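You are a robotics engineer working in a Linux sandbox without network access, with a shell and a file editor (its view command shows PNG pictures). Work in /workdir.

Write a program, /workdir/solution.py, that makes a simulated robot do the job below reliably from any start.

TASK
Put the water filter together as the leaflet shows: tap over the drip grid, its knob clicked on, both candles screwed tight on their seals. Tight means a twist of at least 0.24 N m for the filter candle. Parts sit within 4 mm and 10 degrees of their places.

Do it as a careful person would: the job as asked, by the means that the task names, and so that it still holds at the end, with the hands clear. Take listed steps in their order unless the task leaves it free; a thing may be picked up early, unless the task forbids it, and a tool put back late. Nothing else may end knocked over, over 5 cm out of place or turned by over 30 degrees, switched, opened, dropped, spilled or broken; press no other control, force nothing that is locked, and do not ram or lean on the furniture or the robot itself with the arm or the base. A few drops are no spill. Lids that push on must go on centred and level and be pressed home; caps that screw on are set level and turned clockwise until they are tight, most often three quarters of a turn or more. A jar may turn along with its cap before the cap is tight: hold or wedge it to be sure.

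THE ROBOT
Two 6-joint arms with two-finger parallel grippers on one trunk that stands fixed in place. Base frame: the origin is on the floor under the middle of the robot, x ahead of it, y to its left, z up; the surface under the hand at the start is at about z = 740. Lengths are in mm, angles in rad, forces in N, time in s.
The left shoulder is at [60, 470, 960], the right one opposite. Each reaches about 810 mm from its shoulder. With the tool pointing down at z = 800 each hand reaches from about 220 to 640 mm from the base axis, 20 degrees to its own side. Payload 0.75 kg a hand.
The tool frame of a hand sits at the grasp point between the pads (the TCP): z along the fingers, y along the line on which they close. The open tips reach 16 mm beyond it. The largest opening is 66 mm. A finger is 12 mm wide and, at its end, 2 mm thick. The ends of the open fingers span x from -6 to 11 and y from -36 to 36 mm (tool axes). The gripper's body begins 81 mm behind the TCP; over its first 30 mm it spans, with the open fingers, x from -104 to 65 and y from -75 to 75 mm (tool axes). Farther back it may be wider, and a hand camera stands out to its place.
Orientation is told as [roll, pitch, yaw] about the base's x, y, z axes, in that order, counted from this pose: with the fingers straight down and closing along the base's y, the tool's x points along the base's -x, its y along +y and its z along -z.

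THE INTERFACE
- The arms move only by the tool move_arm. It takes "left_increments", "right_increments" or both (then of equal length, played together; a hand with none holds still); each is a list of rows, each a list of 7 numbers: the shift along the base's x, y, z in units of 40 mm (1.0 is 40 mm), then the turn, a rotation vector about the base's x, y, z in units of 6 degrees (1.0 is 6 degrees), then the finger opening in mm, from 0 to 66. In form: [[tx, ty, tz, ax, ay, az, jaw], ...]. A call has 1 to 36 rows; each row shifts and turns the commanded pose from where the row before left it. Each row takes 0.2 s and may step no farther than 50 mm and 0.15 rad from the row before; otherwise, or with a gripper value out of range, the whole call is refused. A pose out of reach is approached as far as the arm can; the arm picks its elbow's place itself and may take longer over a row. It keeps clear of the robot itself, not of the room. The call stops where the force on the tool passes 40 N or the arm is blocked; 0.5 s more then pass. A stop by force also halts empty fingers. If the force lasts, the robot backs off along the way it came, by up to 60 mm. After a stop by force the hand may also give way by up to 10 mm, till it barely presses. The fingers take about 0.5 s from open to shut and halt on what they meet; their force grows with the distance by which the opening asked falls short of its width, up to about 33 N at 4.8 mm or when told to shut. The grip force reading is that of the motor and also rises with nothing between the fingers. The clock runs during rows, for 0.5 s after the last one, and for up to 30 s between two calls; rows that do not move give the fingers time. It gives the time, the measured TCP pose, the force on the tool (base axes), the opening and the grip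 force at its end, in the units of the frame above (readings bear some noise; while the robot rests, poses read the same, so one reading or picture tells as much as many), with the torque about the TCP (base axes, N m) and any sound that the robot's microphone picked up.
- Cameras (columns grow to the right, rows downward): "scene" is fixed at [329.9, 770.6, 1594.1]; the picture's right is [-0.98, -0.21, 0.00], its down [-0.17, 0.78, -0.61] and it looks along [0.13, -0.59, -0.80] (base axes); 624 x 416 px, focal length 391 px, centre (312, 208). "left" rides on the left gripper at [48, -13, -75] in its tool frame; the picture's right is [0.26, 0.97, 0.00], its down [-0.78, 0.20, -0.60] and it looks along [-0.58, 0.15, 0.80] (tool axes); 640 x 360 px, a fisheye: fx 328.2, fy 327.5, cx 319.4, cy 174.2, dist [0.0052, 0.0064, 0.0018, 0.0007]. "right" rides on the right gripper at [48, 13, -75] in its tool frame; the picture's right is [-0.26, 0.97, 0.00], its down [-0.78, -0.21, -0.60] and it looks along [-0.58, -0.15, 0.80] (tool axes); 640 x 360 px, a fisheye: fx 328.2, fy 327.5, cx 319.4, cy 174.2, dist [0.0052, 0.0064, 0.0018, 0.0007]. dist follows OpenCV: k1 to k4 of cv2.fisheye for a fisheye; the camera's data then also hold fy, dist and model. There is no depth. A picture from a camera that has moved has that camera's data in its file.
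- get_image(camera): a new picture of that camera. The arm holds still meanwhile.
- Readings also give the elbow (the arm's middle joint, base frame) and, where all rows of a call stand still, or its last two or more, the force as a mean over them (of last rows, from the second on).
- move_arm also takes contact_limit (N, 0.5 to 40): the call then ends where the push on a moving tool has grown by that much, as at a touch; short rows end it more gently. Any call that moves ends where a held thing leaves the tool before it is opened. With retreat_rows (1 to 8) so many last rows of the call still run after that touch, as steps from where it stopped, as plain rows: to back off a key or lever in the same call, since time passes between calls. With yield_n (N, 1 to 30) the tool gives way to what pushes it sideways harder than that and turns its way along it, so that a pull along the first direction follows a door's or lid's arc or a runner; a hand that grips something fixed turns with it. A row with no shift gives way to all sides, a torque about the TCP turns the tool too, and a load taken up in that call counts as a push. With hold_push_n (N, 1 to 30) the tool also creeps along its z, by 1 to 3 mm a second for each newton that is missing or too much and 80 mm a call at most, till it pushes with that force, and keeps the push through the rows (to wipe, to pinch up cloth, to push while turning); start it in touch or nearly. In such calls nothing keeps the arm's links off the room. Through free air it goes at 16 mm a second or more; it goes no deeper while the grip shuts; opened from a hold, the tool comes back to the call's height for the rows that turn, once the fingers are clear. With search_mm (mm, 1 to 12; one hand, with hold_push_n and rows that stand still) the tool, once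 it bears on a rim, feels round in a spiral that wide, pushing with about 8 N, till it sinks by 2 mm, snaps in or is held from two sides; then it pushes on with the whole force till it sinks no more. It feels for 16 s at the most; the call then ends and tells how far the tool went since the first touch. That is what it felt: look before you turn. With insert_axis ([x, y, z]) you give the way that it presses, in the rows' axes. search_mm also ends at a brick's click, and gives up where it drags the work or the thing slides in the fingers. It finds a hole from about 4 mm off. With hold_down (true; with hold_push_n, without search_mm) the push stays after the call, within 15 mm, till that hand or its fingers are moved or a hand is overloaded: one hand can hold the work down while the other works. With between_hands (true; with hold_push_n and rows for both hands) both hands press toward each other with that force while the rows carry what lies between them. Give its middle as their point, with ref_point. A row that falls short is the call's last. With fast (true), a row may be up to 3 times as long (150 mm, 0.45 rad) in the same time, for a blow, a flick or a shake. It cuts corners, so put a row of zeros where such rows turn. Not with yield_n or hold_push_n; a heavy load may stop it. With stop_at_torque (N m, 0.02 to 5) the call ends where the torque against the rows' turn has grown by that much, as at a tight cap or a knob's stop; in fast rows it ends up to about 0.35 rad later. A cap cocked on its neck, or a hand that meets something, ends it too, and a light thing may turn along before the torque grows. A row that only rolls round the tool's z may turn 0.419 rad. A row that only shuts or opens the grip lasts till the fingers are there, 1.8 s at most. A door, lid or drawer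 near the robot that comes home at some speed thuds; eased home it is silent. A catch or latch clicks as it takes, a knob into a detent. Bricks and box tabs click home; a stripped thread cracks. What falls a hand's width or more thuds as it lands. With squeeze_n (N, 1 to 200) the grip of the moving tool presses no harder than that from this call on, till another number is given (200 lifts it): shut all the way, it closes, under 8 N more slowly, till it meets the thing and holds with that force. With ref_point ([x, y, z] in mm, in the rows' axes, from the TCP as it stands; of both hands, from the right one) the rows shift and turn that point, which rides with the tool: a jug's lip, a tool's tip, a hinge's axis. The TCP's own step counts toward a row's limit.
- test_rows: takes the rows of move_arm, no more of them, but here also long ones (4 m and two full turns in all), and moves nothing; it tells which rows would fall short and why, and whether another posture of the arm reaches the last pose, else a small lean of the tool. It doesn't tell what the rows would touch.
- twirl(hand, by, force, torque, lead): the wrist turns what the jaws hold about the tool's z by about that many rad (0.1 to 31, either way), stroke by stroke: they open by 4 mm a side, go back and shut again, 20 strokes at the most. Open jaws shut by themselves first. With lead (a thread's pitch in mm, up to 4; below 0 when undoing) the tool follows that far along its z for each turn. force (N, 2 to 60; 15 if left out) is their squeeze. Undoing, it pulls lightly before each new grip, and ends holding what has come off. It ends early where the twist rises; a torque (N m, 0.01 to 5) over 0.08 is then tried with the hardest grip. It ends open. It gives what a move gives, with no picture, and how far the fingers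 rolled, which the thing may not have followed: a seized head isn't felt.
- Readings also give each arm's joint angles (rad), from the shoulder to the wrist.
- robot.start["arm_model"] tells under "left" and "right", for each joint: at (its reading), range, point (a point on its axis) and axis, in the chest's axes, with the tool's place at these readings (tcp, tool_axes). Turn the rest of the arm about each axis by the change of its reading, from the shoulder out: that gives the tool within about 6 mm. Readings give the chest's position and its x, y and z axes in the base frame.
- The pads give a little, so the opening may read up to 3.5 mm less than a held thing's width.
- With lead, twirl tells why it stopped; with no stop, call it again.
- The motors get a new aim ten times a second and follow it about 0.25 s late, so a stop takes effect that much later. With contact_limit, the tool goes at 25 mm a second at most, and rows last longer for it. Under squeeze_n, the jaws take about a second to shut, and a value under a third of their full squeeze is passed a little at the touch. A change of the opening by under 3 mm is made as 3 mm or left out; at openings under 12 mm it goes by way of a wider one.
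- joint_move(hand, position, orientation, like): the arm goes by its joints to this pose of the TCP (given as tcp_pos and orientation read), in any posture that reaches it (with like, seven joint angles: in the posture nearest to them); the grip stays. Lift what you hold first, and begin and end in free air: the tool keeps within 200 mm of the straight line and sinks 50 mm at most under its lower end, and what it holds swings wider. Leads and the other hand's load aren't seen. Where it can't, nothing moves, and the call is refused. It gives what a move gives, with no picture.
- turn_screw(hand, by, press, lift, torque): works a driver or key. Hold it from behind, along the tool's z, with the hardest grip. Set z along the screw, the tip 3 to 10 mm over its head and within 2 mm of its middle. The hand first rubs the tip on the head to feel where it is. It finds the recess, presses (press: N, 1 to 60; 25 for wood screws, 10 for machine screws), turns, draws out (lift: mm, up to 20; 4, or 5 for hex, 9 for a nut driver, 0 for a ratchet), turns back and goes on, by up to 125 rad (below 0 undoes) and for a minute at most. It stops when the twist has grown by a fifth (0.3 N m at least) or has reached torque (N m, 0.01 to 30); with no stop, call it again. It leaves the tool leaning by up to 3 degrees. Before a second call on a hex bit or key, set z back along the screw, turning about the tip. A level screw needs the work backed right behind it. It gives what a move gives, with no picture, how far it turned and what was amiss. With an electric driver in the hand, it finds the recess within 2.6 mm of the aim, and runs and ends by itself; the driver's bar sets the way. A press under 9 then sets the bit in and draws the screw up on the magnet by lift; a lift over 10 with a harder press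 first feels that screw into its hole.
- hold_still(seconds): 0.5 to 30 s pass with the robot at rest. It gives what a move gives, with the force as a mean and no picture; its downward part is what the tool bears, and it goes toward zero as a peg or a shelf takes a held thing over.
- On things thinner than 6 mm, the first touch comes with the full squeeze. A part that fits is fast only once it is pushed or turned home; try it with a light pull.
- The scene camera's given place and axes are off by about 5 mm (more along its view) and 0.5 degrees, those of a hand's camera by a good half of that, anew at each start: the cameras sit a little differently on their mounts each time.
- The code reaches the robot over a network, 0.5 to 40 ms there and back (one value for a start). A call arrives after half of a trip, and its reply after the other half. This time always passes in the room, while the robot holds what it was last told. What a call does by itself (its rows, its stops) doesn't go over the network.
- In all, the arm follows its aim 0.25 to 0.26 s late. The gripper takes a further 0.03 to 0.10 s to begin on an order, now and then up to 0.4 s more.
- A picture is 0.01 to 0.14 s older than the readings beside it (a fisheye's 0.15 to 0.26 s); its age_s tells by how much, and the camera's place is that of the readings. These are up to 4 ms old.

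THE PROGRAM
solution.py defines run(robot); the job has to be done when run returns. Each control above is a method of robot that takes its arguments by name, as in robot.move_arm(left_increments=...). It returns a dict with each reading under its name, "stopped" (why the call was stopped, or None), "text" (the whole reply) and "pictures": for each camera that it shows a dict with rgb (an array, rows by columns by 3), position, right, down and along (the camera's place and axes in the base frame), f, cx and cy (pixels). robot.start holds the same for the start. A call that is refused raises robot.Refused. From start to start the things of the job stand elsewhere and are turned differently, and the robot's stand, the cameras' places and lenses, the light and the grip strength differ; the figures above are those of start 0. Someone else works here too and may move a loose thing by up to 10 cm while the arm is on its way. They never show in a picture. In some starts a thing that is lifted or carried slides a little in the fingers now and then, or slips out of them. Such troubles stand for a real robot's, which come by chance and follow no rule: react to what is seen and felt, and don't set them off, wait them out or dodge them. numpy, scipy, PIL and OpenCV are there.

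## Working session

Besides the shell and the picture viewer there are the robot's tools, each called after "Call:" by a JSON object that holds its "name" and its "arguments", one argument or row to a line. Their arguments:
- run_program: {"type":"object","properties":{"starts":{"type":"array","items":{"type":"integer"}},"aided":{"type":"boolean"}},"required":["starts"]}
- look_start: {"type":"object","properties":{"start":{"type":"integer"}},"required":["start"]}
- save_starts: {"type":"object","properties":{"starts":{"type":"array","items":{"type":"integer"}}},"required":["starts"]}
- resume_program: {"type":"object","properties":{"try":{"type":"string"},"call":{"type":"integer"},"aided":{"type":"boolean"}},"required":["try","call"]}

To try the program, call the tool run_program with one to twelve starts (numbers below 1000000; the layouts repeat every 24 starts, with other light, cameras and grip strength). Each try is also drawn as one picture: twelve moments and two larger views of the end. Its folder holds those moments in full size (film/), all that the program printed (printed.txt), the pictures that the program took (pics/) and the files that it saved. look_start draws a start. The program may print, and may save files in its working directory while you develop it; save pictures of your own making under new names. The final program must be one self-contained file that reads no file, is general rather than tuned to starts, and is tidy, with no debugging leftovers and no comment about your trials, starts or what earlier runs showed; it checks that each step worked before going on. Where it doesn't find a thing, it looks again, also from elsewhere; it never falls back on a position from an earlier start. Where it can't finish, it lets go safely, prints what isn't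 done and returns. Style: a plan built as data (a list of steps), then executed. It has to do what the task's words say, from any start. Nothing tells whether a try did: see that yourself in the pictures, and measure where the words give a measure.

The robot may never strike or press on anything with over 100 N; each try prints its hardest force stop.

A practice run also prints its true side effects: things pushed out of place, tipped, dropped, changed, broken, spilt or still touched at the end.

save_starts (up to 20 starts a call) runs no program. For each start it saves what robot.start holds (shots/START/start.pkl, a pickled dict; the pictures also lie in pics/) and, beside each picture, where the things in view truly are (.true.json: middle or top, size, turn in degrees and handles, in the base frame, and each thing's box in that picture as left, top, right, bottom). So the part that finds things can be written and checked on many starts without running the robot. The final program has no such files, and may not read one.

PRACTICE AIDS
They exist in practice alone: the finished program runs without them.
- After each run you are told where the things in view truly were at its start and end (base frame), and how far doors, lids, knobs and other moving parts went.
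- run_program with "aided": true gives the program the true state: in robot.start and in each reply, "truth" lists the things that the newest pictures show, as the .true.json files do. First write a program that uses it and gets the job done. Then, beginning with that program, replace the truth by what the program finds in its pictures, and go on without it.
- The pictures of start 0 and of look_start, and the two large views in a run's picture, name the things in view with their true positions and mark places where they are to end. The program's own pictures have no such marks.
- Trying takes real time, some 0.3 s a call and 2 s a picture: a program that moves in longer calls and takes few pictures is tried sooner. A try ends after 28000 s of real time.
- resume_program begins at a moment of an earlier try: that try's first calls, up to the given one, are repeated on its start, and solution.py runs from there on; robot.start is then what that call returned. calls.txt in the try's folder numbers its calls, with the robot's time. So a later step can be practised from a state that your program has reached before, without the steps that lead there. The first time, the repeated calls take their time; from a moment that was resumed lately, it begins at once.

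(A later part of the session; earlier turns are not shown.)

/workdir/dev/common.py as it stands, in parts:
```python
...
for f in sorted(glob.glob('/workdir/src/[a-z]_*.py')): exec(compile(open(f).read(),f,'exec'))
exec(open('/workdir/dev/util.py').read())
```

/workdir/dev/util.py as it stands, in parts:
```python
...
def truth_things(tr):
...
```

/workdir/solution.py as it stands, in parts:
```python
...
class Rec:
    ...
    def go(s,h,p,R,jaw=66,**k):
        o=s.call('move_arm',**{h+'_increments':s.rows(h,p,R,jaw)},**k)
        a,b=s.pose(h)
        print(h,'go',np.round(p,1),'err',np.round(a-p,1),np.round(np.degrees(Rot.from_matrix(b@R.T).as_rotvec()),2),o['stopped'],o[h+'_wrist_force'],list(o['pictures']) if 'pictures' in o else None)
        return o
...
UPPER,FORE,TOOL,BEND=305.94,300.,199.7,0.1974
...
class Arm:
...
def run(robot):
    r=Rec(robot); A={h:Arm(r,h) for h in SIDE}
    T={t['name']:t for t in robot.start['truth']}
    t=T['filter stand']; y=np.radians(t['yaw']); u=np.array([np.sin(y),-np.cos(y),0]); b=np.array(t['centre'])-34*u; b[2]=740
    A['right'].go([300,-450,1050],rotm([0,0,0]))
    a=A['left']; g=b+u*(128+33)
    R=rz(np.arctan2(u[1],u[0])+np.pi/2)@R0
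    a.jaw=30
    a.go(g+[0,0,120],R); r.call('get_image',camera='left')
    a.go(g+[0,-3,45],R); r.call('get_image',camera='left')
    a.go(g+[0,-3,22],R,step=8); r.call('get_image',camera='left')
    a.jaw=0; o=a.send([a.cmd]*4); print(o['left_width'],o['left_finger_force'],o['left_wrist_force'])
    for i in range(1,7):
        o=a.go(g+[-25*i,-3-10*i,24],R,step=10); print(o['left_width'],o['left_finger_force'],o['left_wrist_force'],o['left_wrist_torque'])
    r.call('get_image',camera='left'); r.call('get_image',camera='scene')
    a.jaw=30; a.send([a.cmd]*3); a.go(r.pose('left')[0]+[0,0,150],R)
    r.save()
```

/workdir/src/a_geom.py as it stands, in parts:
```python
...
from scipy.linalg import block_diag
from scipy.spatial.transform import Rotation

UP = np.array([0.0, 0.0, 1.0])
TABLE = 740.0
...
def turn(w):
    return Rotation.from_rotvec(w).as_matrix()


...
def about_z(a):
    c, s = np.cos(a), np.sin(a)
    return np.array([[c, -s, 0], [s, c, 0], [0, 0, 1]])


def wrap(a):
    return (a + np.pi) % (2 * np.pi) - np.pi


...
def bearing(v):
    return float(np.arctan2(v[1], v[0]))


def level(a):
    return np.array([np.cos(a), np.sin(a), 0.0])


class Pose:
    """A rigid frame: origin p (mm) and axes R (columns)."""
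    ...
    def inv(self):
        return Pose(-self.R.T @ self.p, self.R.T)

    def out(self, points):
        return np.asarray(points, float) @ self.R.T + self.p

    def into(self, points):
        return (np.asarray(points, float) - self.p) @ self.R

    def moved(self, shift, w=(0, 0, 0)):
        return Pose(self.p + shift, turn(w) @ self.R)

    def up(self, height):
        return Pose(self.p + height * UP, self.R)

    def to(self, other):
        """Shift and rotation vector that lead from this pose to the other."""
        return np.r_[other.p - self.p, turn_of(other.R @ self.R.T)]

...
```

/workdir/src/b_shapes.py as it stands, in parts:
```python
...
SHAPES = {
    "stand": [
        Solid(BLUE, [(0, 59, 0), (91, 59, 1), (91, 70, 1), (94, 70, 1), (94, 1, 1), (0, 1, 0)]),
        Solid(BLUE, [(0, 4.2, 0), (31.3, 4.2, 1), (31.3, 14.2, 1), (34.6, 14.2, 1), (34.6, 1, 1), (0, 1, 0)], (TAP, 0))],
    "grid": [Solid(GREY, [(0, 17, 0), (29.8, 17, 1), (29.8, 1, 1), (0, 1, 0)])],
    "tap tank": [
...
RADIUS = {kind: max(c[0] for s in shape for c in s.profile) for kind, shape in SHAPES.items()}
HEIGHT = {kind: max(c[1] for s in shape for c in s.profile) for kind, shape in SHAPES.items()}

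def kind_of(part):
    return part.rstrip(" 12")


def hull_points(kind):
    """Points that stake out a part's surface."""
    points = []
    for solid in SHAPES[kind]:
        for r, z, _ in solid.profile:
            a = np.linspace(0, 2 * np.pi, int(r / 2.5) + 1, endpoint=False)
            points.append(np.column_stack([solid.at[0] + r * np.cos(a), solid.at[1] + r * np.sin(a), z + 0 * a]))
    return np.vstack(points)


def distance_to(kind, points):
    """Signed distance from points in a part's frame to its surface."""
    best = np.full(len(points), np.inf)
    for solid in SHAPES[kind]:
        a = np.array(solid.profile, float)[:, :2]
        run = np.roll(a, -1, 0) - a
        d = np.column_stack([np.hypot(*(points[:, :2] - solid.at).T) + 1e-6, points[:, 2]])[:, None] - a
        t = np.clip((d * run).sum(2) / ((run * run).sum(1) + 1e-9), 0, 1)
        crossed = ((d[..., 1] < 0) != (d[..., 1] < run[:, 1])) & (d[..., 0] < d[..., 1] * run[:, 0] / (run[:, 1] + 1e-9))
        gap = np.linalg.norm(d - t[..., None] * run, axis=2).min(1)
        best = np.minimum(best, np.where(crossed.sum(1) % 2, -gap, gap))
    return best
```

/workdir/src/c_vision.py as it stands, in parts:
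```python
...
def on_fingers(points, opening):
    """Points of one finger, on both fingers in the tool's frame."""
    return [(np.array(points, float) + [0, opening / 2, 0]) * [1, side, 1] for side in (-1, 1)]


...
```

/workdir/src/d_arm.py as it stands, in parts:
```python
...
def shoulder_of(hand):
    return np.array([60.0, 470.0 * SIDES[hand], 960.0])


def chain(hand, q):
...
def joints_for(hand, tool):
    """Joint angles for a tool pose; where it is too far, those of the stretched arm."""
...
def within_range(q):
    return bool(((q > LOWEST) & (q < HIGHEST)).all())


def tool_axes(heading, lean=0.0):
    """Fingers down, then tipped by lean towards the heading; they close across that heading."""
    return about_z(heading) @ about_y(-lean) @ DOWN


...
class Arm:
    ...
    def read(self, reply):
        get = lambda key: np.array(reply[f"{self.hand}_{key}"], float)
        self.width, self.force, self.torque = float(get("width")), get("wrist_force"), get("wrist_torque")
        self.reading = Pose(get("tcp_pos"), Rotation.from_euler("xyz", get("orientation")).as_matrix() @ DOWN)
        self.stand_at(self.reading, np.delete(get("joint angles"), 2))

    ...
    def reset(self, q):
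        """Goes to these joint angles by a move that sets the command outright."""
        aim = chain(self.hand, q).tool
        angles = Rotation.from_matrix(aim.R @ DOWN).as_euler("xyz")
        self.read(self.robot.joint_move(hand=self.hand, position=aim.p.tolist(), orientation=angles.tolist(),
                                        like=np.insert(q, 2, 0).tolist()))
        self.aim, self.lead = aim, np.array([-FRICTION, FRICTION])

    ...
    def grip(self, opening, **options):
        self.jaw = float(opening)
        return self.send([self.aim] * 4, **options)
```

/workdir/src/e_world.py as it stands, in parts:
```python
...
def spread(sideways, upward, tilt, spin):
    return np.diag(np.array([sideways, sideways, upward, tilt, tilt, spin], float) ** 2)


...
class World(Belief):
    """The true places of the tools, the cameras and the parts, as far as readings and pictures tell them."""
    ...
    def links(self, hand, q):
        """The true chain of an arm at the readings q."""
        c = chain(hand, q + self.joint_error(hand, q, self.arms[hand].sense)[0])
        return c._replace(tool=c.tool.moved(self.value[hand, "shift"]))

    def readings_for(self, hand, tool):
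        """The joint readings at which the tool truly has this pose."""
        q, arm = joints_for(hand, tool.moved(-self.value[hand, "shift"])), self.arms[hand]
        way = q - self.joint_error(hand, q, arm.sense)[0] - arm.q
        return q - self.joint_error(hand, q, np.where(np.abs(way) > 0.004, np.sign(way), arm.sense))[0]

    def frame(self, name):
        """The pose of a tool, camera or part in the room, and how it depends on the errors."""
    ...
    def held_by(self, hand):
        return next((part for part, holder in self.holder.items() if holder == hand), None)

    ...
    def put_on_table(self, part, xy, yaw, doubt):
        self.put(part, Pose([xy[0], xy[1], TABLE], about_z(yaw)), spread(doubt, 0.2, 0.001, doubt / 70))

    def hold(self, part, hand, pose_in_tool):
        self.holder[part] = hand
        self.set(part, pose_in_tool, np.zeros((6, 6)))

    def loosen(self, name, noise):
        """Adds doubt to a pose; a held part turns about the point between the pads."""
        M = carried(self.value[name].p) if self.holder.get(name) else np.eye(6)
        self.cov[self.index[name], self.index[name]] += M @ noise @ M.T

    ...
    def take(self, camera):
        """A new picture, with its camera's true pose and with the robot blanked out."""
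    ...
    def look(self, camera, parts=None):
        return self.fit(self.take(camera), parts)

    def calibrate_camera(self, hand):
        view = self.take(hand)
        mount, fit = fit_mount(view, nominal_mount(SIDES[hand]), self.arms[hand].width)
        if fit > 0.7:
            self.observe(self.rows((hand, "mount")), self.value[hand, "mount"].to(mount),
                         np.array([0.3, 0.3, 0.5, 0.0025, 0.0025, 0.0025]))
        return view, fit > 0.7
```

```bash
cd /workdir; cat > src/g_plan.py <<'E'


# ---------------------------------------------------------------- grasps and free ways

class Trouble(Exception):
    """Something did not go as it should."""


# radius: 0 round the part's axis, else astride its rim. height: of the pinch over the foot. inset: of the pinch from
# the fingertips. width: of what is pinched. lean: the most that the fingers may lean. weight: of the part (N).
Pinch = namedtuple("Pinch", "radius height inset width lean weight squeeze", defaults=(200,))
PINCHES = {
    "stand": Pinch(92.7, 66.0, 4.0, 4, 0.80, 0.0),
    "grid": Pinch(0, 13.0, 5.0, 60, 0.55, 0.3),
    "tap tank": Pinch(86.7, 106.0, 11.0, 3, 0.66, 2.0),
    "knob": Pinch(0, 10.0, 6.5, 26, 0.55, 0.1),
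    "cage": Pinch(0, 54.0, 11.0, 14, 0.66, 0.8),
    "dish": Pinch(86.2, 23.5, 8.0, 7, 0.66, 1.5),
    "cartridge": Pinch(0, 47.0, 6.0, 54, 0.66, 0.5),
    "candle tank": Pinch(86.7, 84.0, 11.0, 3, 0.66, 1.5),
    "seal": Pinch(0, 5.5, 3.5, 34, 0.40, 0.05, 8),
    "candle": Pinch(0, 56.0, 6.0, 50, 0.55, 0.8),
    "lid": Pinch(0, 34.0, 10.0, 28, 0.66, 1.2),
}
HULLS = {kind: hull_points(kind) for kind in SHAPES}
PALM = np.array([(x, y, -81) for x in np.linspace(-45, 65, 7) for y in np.linspace(-75, 75, 9)]
                + [(x, y, z) for x in (-115, -95, -75, -55) for y in (-35, -12, 12, 35) for z in (-78, -120)]
                + [(x, y, -130) for x in (-45, 10, 65) for y in (-75, -25, 25, 75)]
                + [(x, y, -70) for x in (40, 60) for y in (-22, 0, 22)], float)
FINGER = np.vstack([np.linspace(FINGER_HULLS[0][i], FINGER_HULLS[0][j], 7) for i, j in ((1, 3), (2, 5))]
                   + [[(15.5, 31, -50), (26, 18, -50), (-28, 7, -57), (18, 33, -70)]])

Grasp = namedtuple("Grasp", "hand bearing side lean")


def hand_points(opening):
    return np.vstack([*on_fingers(FINGER, opening), PALM])


def gap_for(kind):
    """The opening with which the fingers go to a part."""
    return min(66.0, PINCHES[kind].width + 18.0)


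def tool_on(kind, pose, grasp):
    """The tool's pose for a grasp of a part that stands upright at pose; bearing counts in the room."""
    pinch = PINCHES[kind]
    R = tool_axes(grasp.bearing + grasp.side * np.pi / 2, grasp.lean)
    point = pose.p + pinch.radius * level(grasp.bearing) + pinch.height * UP
    return Pose(point - R @ [2.5, 0, 16 - pinch.inset], R)


def effort(hand, tool):
    """How awkward a tool pose is for an arm; infinite where it cannot be had."""
    q = joints_for(hand, tool)
    if not within_range(q):
        return np.inf
    return (max(0, 0.95 - q[2]) * 3.5) ** 2 + (max(0, 0.7 - q[4]) * 4) ** 2 + (q[3] / 1.5) ** 2 + (q[5] / 2.4) ** 2


def drawn_in(hand, tool):
    """The tool pose, brought towards the shoulder as far as is needed to reach it."""
    w = tool.p - TOOL * tool.R[:, 2] - shoulder_of(hand)
    excess = np.hypot(w[0], w[1]) - np.sqrt(max(592 ** 2 - w[2] ** 2, 200 ** 2))
    return tool.moved(-max(excess, 0) * level(bearing(w)))


def line(a, b, step=12.0):
    d = a.to(b)
    n = int(max(np.linalg.norm(d[:3]), 200 * np.linalg.norm(d[3:])) / step) + 2
    return [a.moved(t * d[:3], t * d[3:]) for t in np.linspace(0, 1, n)]


def paced(hand, path, step):
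    """Joint angles along a path, spaced for a gentle start and a gentle end."""
    tools = [chain(hand, q).tool for q in path]
    strides = [a.to(b) for a, b in zip(tools, tools[1:])]
    way = np.r_[0, np.cumsum([max(np.linalg.norm(d[:3]), 180 * np.linalg.norm(d[3:]), 1e-6) for d in strides])]
    stops = [0.0]
    while stops[-1] < way[-1]:
        stops.append(stops[-1] + min(step, 5 + stops[-1], 2.5 + 0.4 * (way[-1] - stops[-1])))
    return list(np.array([np.interp(stops[1:], way, column) for column in np.array(path).T]).T)


class Space:
    """Distances between a hand, with what it holds, and everything else."""

    def __init__(self, world):
        self.world = world

    def arm_points(self, hand, q, opening):
        c = self.world.links(hand, q)
        return np.vstack([c.tool.out(hand_points(opening))[::3], np.linspace(c.elbow, c.wrist, 6),
                          np.linspace(c.wrist, c.tool.p, 5)])

    def clearance(self, hand, tools, opening, load=None, skip=(), places=None):
        """The least gap at these tool poses. load is a kind and its pose in the tool; places replaces the parts'."""
        local = hand_points(opening)
        low = min(tool.out(local[2 * len(FINGER):])[:, 2].min() for tool in tools) - TABLE
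        if load:
            local = np.vstack([local, load[1].out(HULLS[load[0]])])
        points, gap = np.vstack([tool.out(local) for tool in tools]), min(40.0, low)
        places = places or {p: self.world.pose(p) for p in self.world.parts if self.world.holder[p] != hand}
        for part, pose in places.items():
            kind, q = kind_of(part), pose.into(points)
            near = (q[:, 2] < HEIGHT[kind] + gap) & (np.hypot(q[:, 0], q[:, 1]) < EXTENT[kind] + gap)
            if part not in skip and near.any():
                gap = min(gap, distance_to(kind, q[near]).min())
        return gap

    def gap_to_other_arm(self, hand, qs):
        other = self.world.arms[other_than(hand)]
        theirs = cKDTree(self.arm_points(other.hand, other.q, other.width))
        return min(theirs.query(self.arm_points(hand, q, 40))[0].min() for q in qs) - 45

    def route(self, hand, goal):
        """Legs of joint angles that lead to the goal: straight there, or up, across and down."""
        world, arm = self.world, self.world.arms[hand]
        part, start = world.held_by(hand), world.pose(hand)
        load, opening = part and (kind_of(part), world.value[part]), max(arm.width, arm.jaw)
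        if not within_range(world.readings_for(hand, goal) * 0.995 + [0, 0, 0.03, 0, 0, 0]):
            raise Trouble("a pose is out of reach")
        wanted = min(16, self.clearance(hand, [start], opening, load) - 1, self.clearance(hand, [goal], opening, load) - 1)
        routes = []
        for height in min(start.p[2], goal.p[2]) + np.array([-1, 0, 25, 50, 85, 120, 160, 200, 250, 300, 350]):
            a, b = (drawn_in(hand, end.up(max(0, height - end.p[2]))) for end in (start, goal))
            if height == min(start.p[2], goal.p[2]):
                a, b = (drawn_in(hand, end.up(max(start.p[2], goal.p[2]) - end.p[2])) for end in (start, goal))
            qa, qb = world.readings_for(hand, a), world.readings_for(hand, b)
            legs = [[world.readings_for(hand, t) for t in line(start, a)],
                    list(np.linspace(qa, qb, int(np.abs(qb - qa).max() / 0.04 + np.linalg.norm(a.p - b.p) / 30) + 2)),
                    [world.readings_for(hand, t) for t in line(b, goal)]]
            across = [world.links(hand, q).tool for q in legs[1]]
            ends = self.clearance(hand, line(start, a) + line(b, goal), opening, load) - wanted
            far = np.linalg.norm(a.p[:2] - b.p[:2]) > 60
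            middle = self.clearance(hand, across, opening, load) - (16 if far else wanted)
            floor = min(t.out(load[1].out(HULLS[load[0]]) if load else [[0, 0, 16]])[:, 2].min() for t in across) - TABLE
            margin = min(ends, middle, floor - 15 * far, self.gap_to_other_arm(hand, sum(legs, [])[::2]))
            routes.append((margin, [leg for leg in legs if np.abs(leg[-1] - leg[0]).max() > 0.002]))
            if margin >= 0:
                break
        margin, legs = max(routes, key=lambda r: r[0])
        if margin < -12:
            raise Trouble("there is no free way")
        return legs

    def stances(self, hand, part, pose, lean, turn_by, lift, places, bearings):
        """Grasps at this lean that are within reach for a part at pose, with their efforts."""
        kind = kind_of(part)
        for side in (-1, 1) if PINCHES[kind].radius else (1,):
            for a in bearings:
                grasp = Grasp(hand, a + turn_by, side, lean)
                tool = tool_on(kind, pose, grasp)
                cost = max(effort(hand, tool), effort(hand, tool.up(lift)))
                if cost < np.inf:
                    yield cost, grasp, tool

    def cramp(self, hand, part, tool, opening, places):
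        """A cost for how near the open hand comes to other things on its way down to this pose."""
        gap = self.clearance(hand, [tool.up(h) for h in (0, 12, 25, 45)], opening, skip=[part], places=places)
        return np.inf if gap < 1.5 else (max(0, 14 - gap) / 7) ** 2

    def best_grasps(self, part, source, target, turn_by=None, hands=SIDES, before=None, after=None, leans=None):
        """The cheapest way to take a part at source and set it at target: cost, and the grasps at both ends.

        turn_by lists the turns about the upright that the part may be given; None allows any.
        """
        kind, bearings, options = kind_of(part), np.arange(24) * np.pi / 12, []
        if leans is None:
            leans = [a for a in (0, 0.13, -0.13, 0.26, -0.26, 0.39, 0.52, 0.65, 0.78) if abs(a) <= PINCHES[kind].lean]
        for hand in hands:
            for lean in leans:
                takes = list(self.stances(hand, part, source, lean, 0, 35, before, bearings))
                for angle in turn_by or [0] if takes else ():
                    puts = list(self.stances(hand, part, target, lean, angle, 35, after, bearings))
                    for c1, g1, t1 in takes:
                        for c2, g2, t2 in puts:
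                            twist = abs(wrap(g2.bearing - g1.bearing - angle))
                            if g1.side == g2.side and (turn_by is None or twist < 0.01):
                                blind = bool(PINCHES[kind].radius) and g1.side != SIDES[hand]
                                options.append((c1 + c2 + 4 * lean ** 2 + 0.1 * twist + blind, g1, t1, g2, t2))
        best, cramps = (np.inf, None, None), {}
        for cost, g1, t1, g2, t2 in sorted(options, key=lambda o: o[0]):
            if cost >= best[0]:
                break
            for end, g, t, opening, places in ((0, g1, t1, gap_for(kind), before), (1, g2, t2, PINCHES[kind].width + 6, after)):
                if cost < best[0]:
                    if (end, g) not in cramps:
                        cramps[end, g] = self.cramp(g.hand, part, t, opening, places)
                    cost += cramps[end, g]
            best = min(best, (cost, g1, g2), key=lambda o: o[0])
        return best


def other_than(hand):
    return "left" if hand == "right" else "right"
E
python3 - <<'E'
s=open('/workdir/src/b_shapes.py').read()
i=s.index('def hull_points'); j=s.index('def distance_to')
s=s[:i]+'''def hull_points(kind):
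    """Points that stake out a part's surface."""
    points = []
    for solid in SHAPES[kind]:
        rz = np.array(solid.profile, float)[:, :2]
        for a, b in zip(rz, rz[1:]):
            for r, z in np.linspace(a, b, int(np.linalg.norm(b - a) / 30) + 1, endpoint=False):
                t = np.linspace(0, 2 * np.pi, int(r / 3) + 1, endpoint=False)
                points.append(np.column_stack([solid.at[0] + r * np.cos(t), solid.at[1] + r * np.sin(t), z + 0 * t]))
    points = np.vstack(points)
    return points[np.unique(np.round(points / 9), axis=0, return_index=True)[1]]


'''+s[j:]
s=s.replace('HEIGHT = {','EXTENT = {kind: max(abs(s.at[0]) + c[0] for s in shape for c in s.profile) for kind, shape in SHAPES.items()}\nHEIGHT = {')
open('/workdir/src/b_shapes.py','w').write(s)
s=open('/workdir/src/a_geom.py').read()
s=s.replace("from scipy.spatial.transform","from scipy.spatial import cKDTree\nfrom scipy.spatial.transform")
open('/workdir/src/a_geom.py','w').write(s)
E
cat > src/h_moves.py <<'E'


# ---------------------------------------------------------------- moving the hands

class Mover:
    """Moves the tools to true poses."""

    def __init__(self, robot):
        self.robot = robot
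        self.arms = {hand: Arm(robot, hand) for hand in SIDES}
        self.world = World(robot, self.arms)
        self.space = Space(self.world)

    def rest_pose(self, hand):
        return Pose([330, 470 * SIDES[hand], 1010], tool_axes(0.0))

    def follow(self, hand, path, **options):
        reply = self.arms[hand].follow(path, **options)
        if reply["stopped"]:
            raise Trouble(f"the {hand} hand was stopped ({reply['stopped']})")
        return reply

    def travel(self, hand, goal):
        step = 28 if self.world.held_by(hand) else 42
        path = [q for leg in self.space.route(hand, goal) for q in paced(hand, leg, step)]
        if path:
            self.follow(hand, path, learn=0.7)

    def slide(self, hand, goal, step=15.0, learn=0.7, **options):
        path = [self.world.readings_for(hand, tool) for tool in line(self.world.pose(hand), goal)]
        return self.follow(hand, paced(hand, [self.arms[hand].q] + path[1:], step), learn=learn, **options)

    def settle(self, hand, goal, tolerance=0.7, point=(0, 0, 10), tries=4):
        """Corrects the tool's pose until a point of it (tool frame) is that near its place."""
        for _ in range(tries):
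            tool = self.world.pose(hand)
            miss = goal.out(point) - tool.out(point)
            if np.linalg.norm(miss * [1, 1, 0.5]) < tolerance and np.linalg.norm(tool.to(goal)[3:]) < 0.012:
                return
            self.slide(hand, goal)

    def rest(self, hand):
        self.travel(hand, self.rest_pose(hand))
        self.arms[hand].reset(self.world.readings_for(hand, self.rest_pose(hand)))

    def bear(self, hand, weight):
        part = self.world.held_by(hand)
        lever = self.world.pose(part).p - self.world.pose(hand).p if part else np.zeros(3)
        self.arms[hand].load = weight * np.r_[UP, np.cross(lever, UP)]
E
cat > dev/harness.py <<'E'


# ======== dev harness
import pickle, time, os, traceback
exec(open('/workdir/dev/util.py').read())
LOG=open('dev.txt','w'); T0=time.time()
def log(*a):
    LOG.write(f'{time.time()-T0:4.0f} #{Rec.n} '+' '.join(str(x) for x in a)+'\n'); LOG.flush()
class Rec:
    n=0; truth=None
    def __init__(s,r): s.r=r; s.start=r.start; s.Refused=r.Refused; s.calls=[]; Rec.truth=r.start.get('truth')
    def __getattr__(s,name):
        def f(**k):
            o=getattr(s.r,name)(**k); Rec.n+=1; Rec.last=o
            if name=='get_image': Rec.truth=o.get('truth'); Rec.pic=o['pictures'][k['camera']]
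            s.calls.append((name,k,{a:b for a,b in o.items() if a not in('pictures','truth')}))
            extra=[l for l in o.get('text','').split('\n') if not l.startswith(('left_','right_','clock','chest','left joints','right joints')) and l.strip()] if name!='get_image' else []
            if extra: log('   TEXT',name,' | '.join(extra)[:400])
            return o
        return f
NF=[0]
_fit=World.fit
def fit(self,view,parts=None):
    NF[0]+=1; before={p:self.pose(p) for p in self.parts}; c0=self.frame(view.camera)[0]; v0=dict(self.value)
    snap=dict(value=dict(self.value),index=dict(self.index),cov=self.cov.astype(np.float64),holder=dict(self.holder),arms={h:(a.q,a.sense,a.width) for h,a in self.arms.items()},pic=Rec.pic,camera=view.camera,parts=parts,truth=Rec.truth)
    enc=lambda v:('P',v.p,v.R) if isinstance(v,Pose) else v
    snap['value']={k:enc(v) for k,v in snap['value'].items()}
    os.makedirs('snap',exist_ok=True); pickle.dump(snap,open(f'snap/{NF[0]}.pkl','wb'))
    seen=_fit(self,view,parts); d=c0.to(view.pose); tr=truth_things(Rec.truth or []); out=[]
    for p,x in seen.items():
        P=self.pose(p); e=''; c=[t for k,t in tr if k==kind_of(p)]
        if c:
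            t=min(c,key=lambda t:np.linalg.norm(t.p-P.p)); h=HEIGHT[kind_of(p)]/2; ee=P.out([0,0,h])-t.out([0,0,h]); e=' e%.1f,%.1f,%.1f'%tuple(ee)
            if t.true_tilt or P.tilt>0.015: e+=' t%.1f/%d'%(np.degrees(P.tilt),t.true_tilt)
        mv=np.linalg.norm(v0[p].p-self.value[p].p)
        if self.holder[p] or mv>0.4 or (x.match<0.4 and x.samples>15) or P.p[2]>745 or p=='stand': out.append(f"{p}{'*' if self.holder[p] else ''}:{x.samples:.0f}/{x.match:.2f} m{mv:.1f}{e}")
    log(f'  look{NF[0]}',view.camera[0],np.round(d[:3],1),np.round(d[3:]*1e3),'; '.join(out))
    return seen
World.fit=fit
_follow=Arm.follow
def follow(self,path,**k):
    r=_follow(self,path,**k); a=chain(self.hand,path[-1]).tool; d=a.to(chain(self.hand,self.q).tool)
    log('  mv',self.hand[0],len(path),np.round(a.p).astype(int),'err',np.round(d[:3],1),np.round((self.q-path[-1])*1e3).astype(int),'F',np.round(self.force).astype(int),'w',self.width,'push' if k.get('wrench') is not None else '',r['stopped'] or '')
    return r
Arm.follow=follow
def traced(cls,*names):
    for n in names:
        def w(f,n=n):
            def g(self,*a,**k):
                log(n.upper(),*[(np.round(x.p).astype(int) if isinstance(x,Pose) else x) for x in a]); return f(self,*a,**k)
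            return g
        if hasattr(cls,n): setattr(cls,n,w(getattr(cls,n)))
def seed_truth(W,truth):
    T={}
    for k,p in truth_things(truth):
        n=k if k not in('seal','candle') else k+(' 2' if k+' 1' in T else ' 1'); T[n]=p; W.put_on_table(n,p.p[:2],p.yaw,1.0)
E
cat > dev/x1.py <<'E'
class X(Mover):
    def begin(s):
        for h in ('right','left'): s.arms[h].reset(joints_for(h,s.rest_pose(h)))
        v=s.world.take('scene'); seed_truth(s.world,Rec.truth); s.world.fit(v)
        for h in SIDES:
            s.travel(h,Pose([400,300*SIDES[h],1000],tool_axes(-0.5*SIDES[h])))
            v,ok=s.world.calibrate_camera(h); log('mount',ok); s.world.fit(v)
            s.travel(h,Pose([420,200*SIDES[h],960],tool_axes(-0.5*SIDES[h]+1.0,0.2))); s.world.look(h); s.rest(h)
    def pick(s,part,g,lift=25):
        W=s.world; h=g.hand; k=kind_of(part); arm=s.arms[h]; pin=PINCHES[k]
        tool=lambda: tool_on(k,W.pose(part),g)
        over=HEIGHT[k]-pin.height+pin.inset
        arm.jaw=gap_for(k); s.travel(h,drawn_in(h,tool().up(over+30))); W.loosen(part,spread(3,0,0,0.02)); W.look(h)
        s.slide(h,tool().up(over+4)); s.settle(h,tool().up(over+4)); W.look(h); s.settle(h,tool().up(over+3))
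        s.slide(h,tool(),step=6); s.settle(h,tool(),1.0,tries=2)
        inh=W.pose(h).inv()@W.pose(part); arm.grip(0,squeeze_n=pin.squeeze); log('gripped',arm.width,inh.p)
        W.hold(part,h,inh); W.loosen(part,spread(1.5,1.0,0.03,0.03)); W.look(h)
        if lift:
            s.bear(h,pin.weight); s.slide(h,W.pose(h).up(lift),step=8); W.loosen(part,spread(1.0,1.0,0.05,0.03)); W.look(h)
            log('in hand',W.value[part].p,inh.to(W.value[part])[3:]*57.3,'lead',arm.lead*1e3)
    def tool_for(s,part,target):
        W=s.world; return target@W.value[part].inv()
    def upright(s,part,p,yaw=None):
        R=s.world.pose(part).R; R=turn(np.cross(R[:,2],UP))@R
        return Pose(p,R if yaw is None else about_z(yaw))
    def release(s,part,h,rise=45):
        W=s.world; k=kind_of(part); P=W.pose(part); s.arms[h].grip(min(66,PINCHES[k].width+9)); W.put(part,P,spread(1.5,2,0.03,0.03),on=h); s.bear(h,0)
        s.slide(h,drawn_in(h,W.pose(h).up(rise)),step=10); W.look(h)
    def park(s,part,xy,hands=SIDES):
        W=s.world; tg=Pose([*xy,TABLE]); c,g1,g2=s.space.best_grasps(part,W.pose(part),tg,hands=hands); log('grasp',c,g1,g2); h=g1.hand
        s.pick(part,g1); T=s.upright(part,tg.p); T=T.moved(0,[0,0,g2.bearing-g1.bearing]); goal=s.tool_for(part,T)
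        s.travel(h,goal.up(20)); s.slide(h,goal.up(-1.5),step=5,learn=0); s.release(part,h)
        W.put_on_table(part,W.pose(part).p,W.pose(part).yaw,2); W.look(h)
traced(X,'pick','park','release')
def run(robot):
    r=Rec(robot); s=X(r); W=s.world
    try:
        s.begin()
        s.park('lid',(450,-455)); s.park('candle 1',(585,-440)); s.park('seal 1',(480,-320)); s.park('seal 2',(400,-320)); s.rest('right')
        s.park('tap tank',W.pose('tap tank').p[:2]+[-5,10]); s.park('dish',W.pose('dish').p[:2]+[0,20])
        s.park('cartridge',W.pose('cartridge').p[:2]+[0,20]); s.park('knob',W.pose('knob').p[:2]+[0,20]); s.rest('left')
        s.park('candle tank',W.pose('candle tank').p[:2]+[-5,-10])
    except Exception: log(traceback.format_exc())
    pickle.dump(r.calls,open('calls.pkl','wb'))
E
cat > dev/mk.sh <<'E'
#!/bin/bash
cd /workdir; cat src/[a-z]_*.py > solution.py; [ -n "$1" ] && cat dev/harness.py "$@" >> solution.py; python3 -m py_compile solution.py && wc -l solution.py
E
chmod +x dev/mk.sh; dev/mk.sh dev/x1.py
```

```text
1195 solution.py
```

Call:
{"name": "run_program", "arguments": {
  "starts": [0],
  "aided": true
}}

```text
start 0: the program ran to its end; ended at 329 s after 198 calls; force stops 0; side effects: none; picture: runs/009_start0/film.png
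truly, at the start (base frame, mm): filter stand middle [607.0, 81.0, 776.0], turned -98.0 degrees; drip grid middle [382.0, 85.0, 749.0], turned 97.0 degrees; tap tank middle [663.0, 362.0, 799.0], turned -92.0 degrees; stone cage middle [456.0, 304.0, 774.0], turned 100.0 degrees; middle dish middle [418.0, 458.0, 756.0], turned 85.0 degrees; carbon cartridge middle [586.0, 526.0, 765.0], turned 101.0 degrees; candle tank middle [664.0, -152.0, 788.0], turned -81.0 degrees; filter lid middle [425.0, -275.0, 762.0], turned 86.0 degrees; rubber seal middle [338.0, 12.0, 744.0], turned 75.0 degrees; rubber seal middle [358.0, -71.0, 744.0], turned 77.0 degrees; tap knob middle [365.0, 183.0, 749.0], turned 120.0 degrees; filter candle middle [487.0, -99.0, 776.0], turned 85.0 degrees; filter candle middle [583.0, -338.0, 776.0], turned 81.0 degrees
truly, at the end (base frame, mm): filter stand middle [607.0, 81.0, 776.0], turned -98.0 degrees; drip grid middle [382.0, 85.0, 749.0], turned 97.0 degrees; tap tank middle [661.0, 371.0, 799.0], turned -92.0 degrees; stone cage middle [456.0, 304.0, 774.0], turned 100.0 degrees; middle dish middle [418.0, 479.0, 756.0], turned 83.0 degrees; carbon cartridge middle [585.0, 547.0, 765.0], turned 101.0 degrees; candle tank middle [659.0, -156.0, 788.0], turned -97.0 degrees; filter lid middle [448.0, -454.0, 762.0], turned 86.0 degrees; rubber seal middle [479.0, -320.0, 744.0], turned 61.0 degrees; rubber seal middle [398.0, -321.0, 744.0], turned 78.0 degrees; tap knob middle [364.0, 204.0, 749.0], turned 120.0 degrees; filter candle middle [582.0, -442.0, 776.0], turned 71.0 degrees; filter candle middle [583.0, -338.0, 776.0], turned 81.0 degrees; filter leaflet middle [908.0, 98.0, 873.0], turned -91.0 degrees
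```

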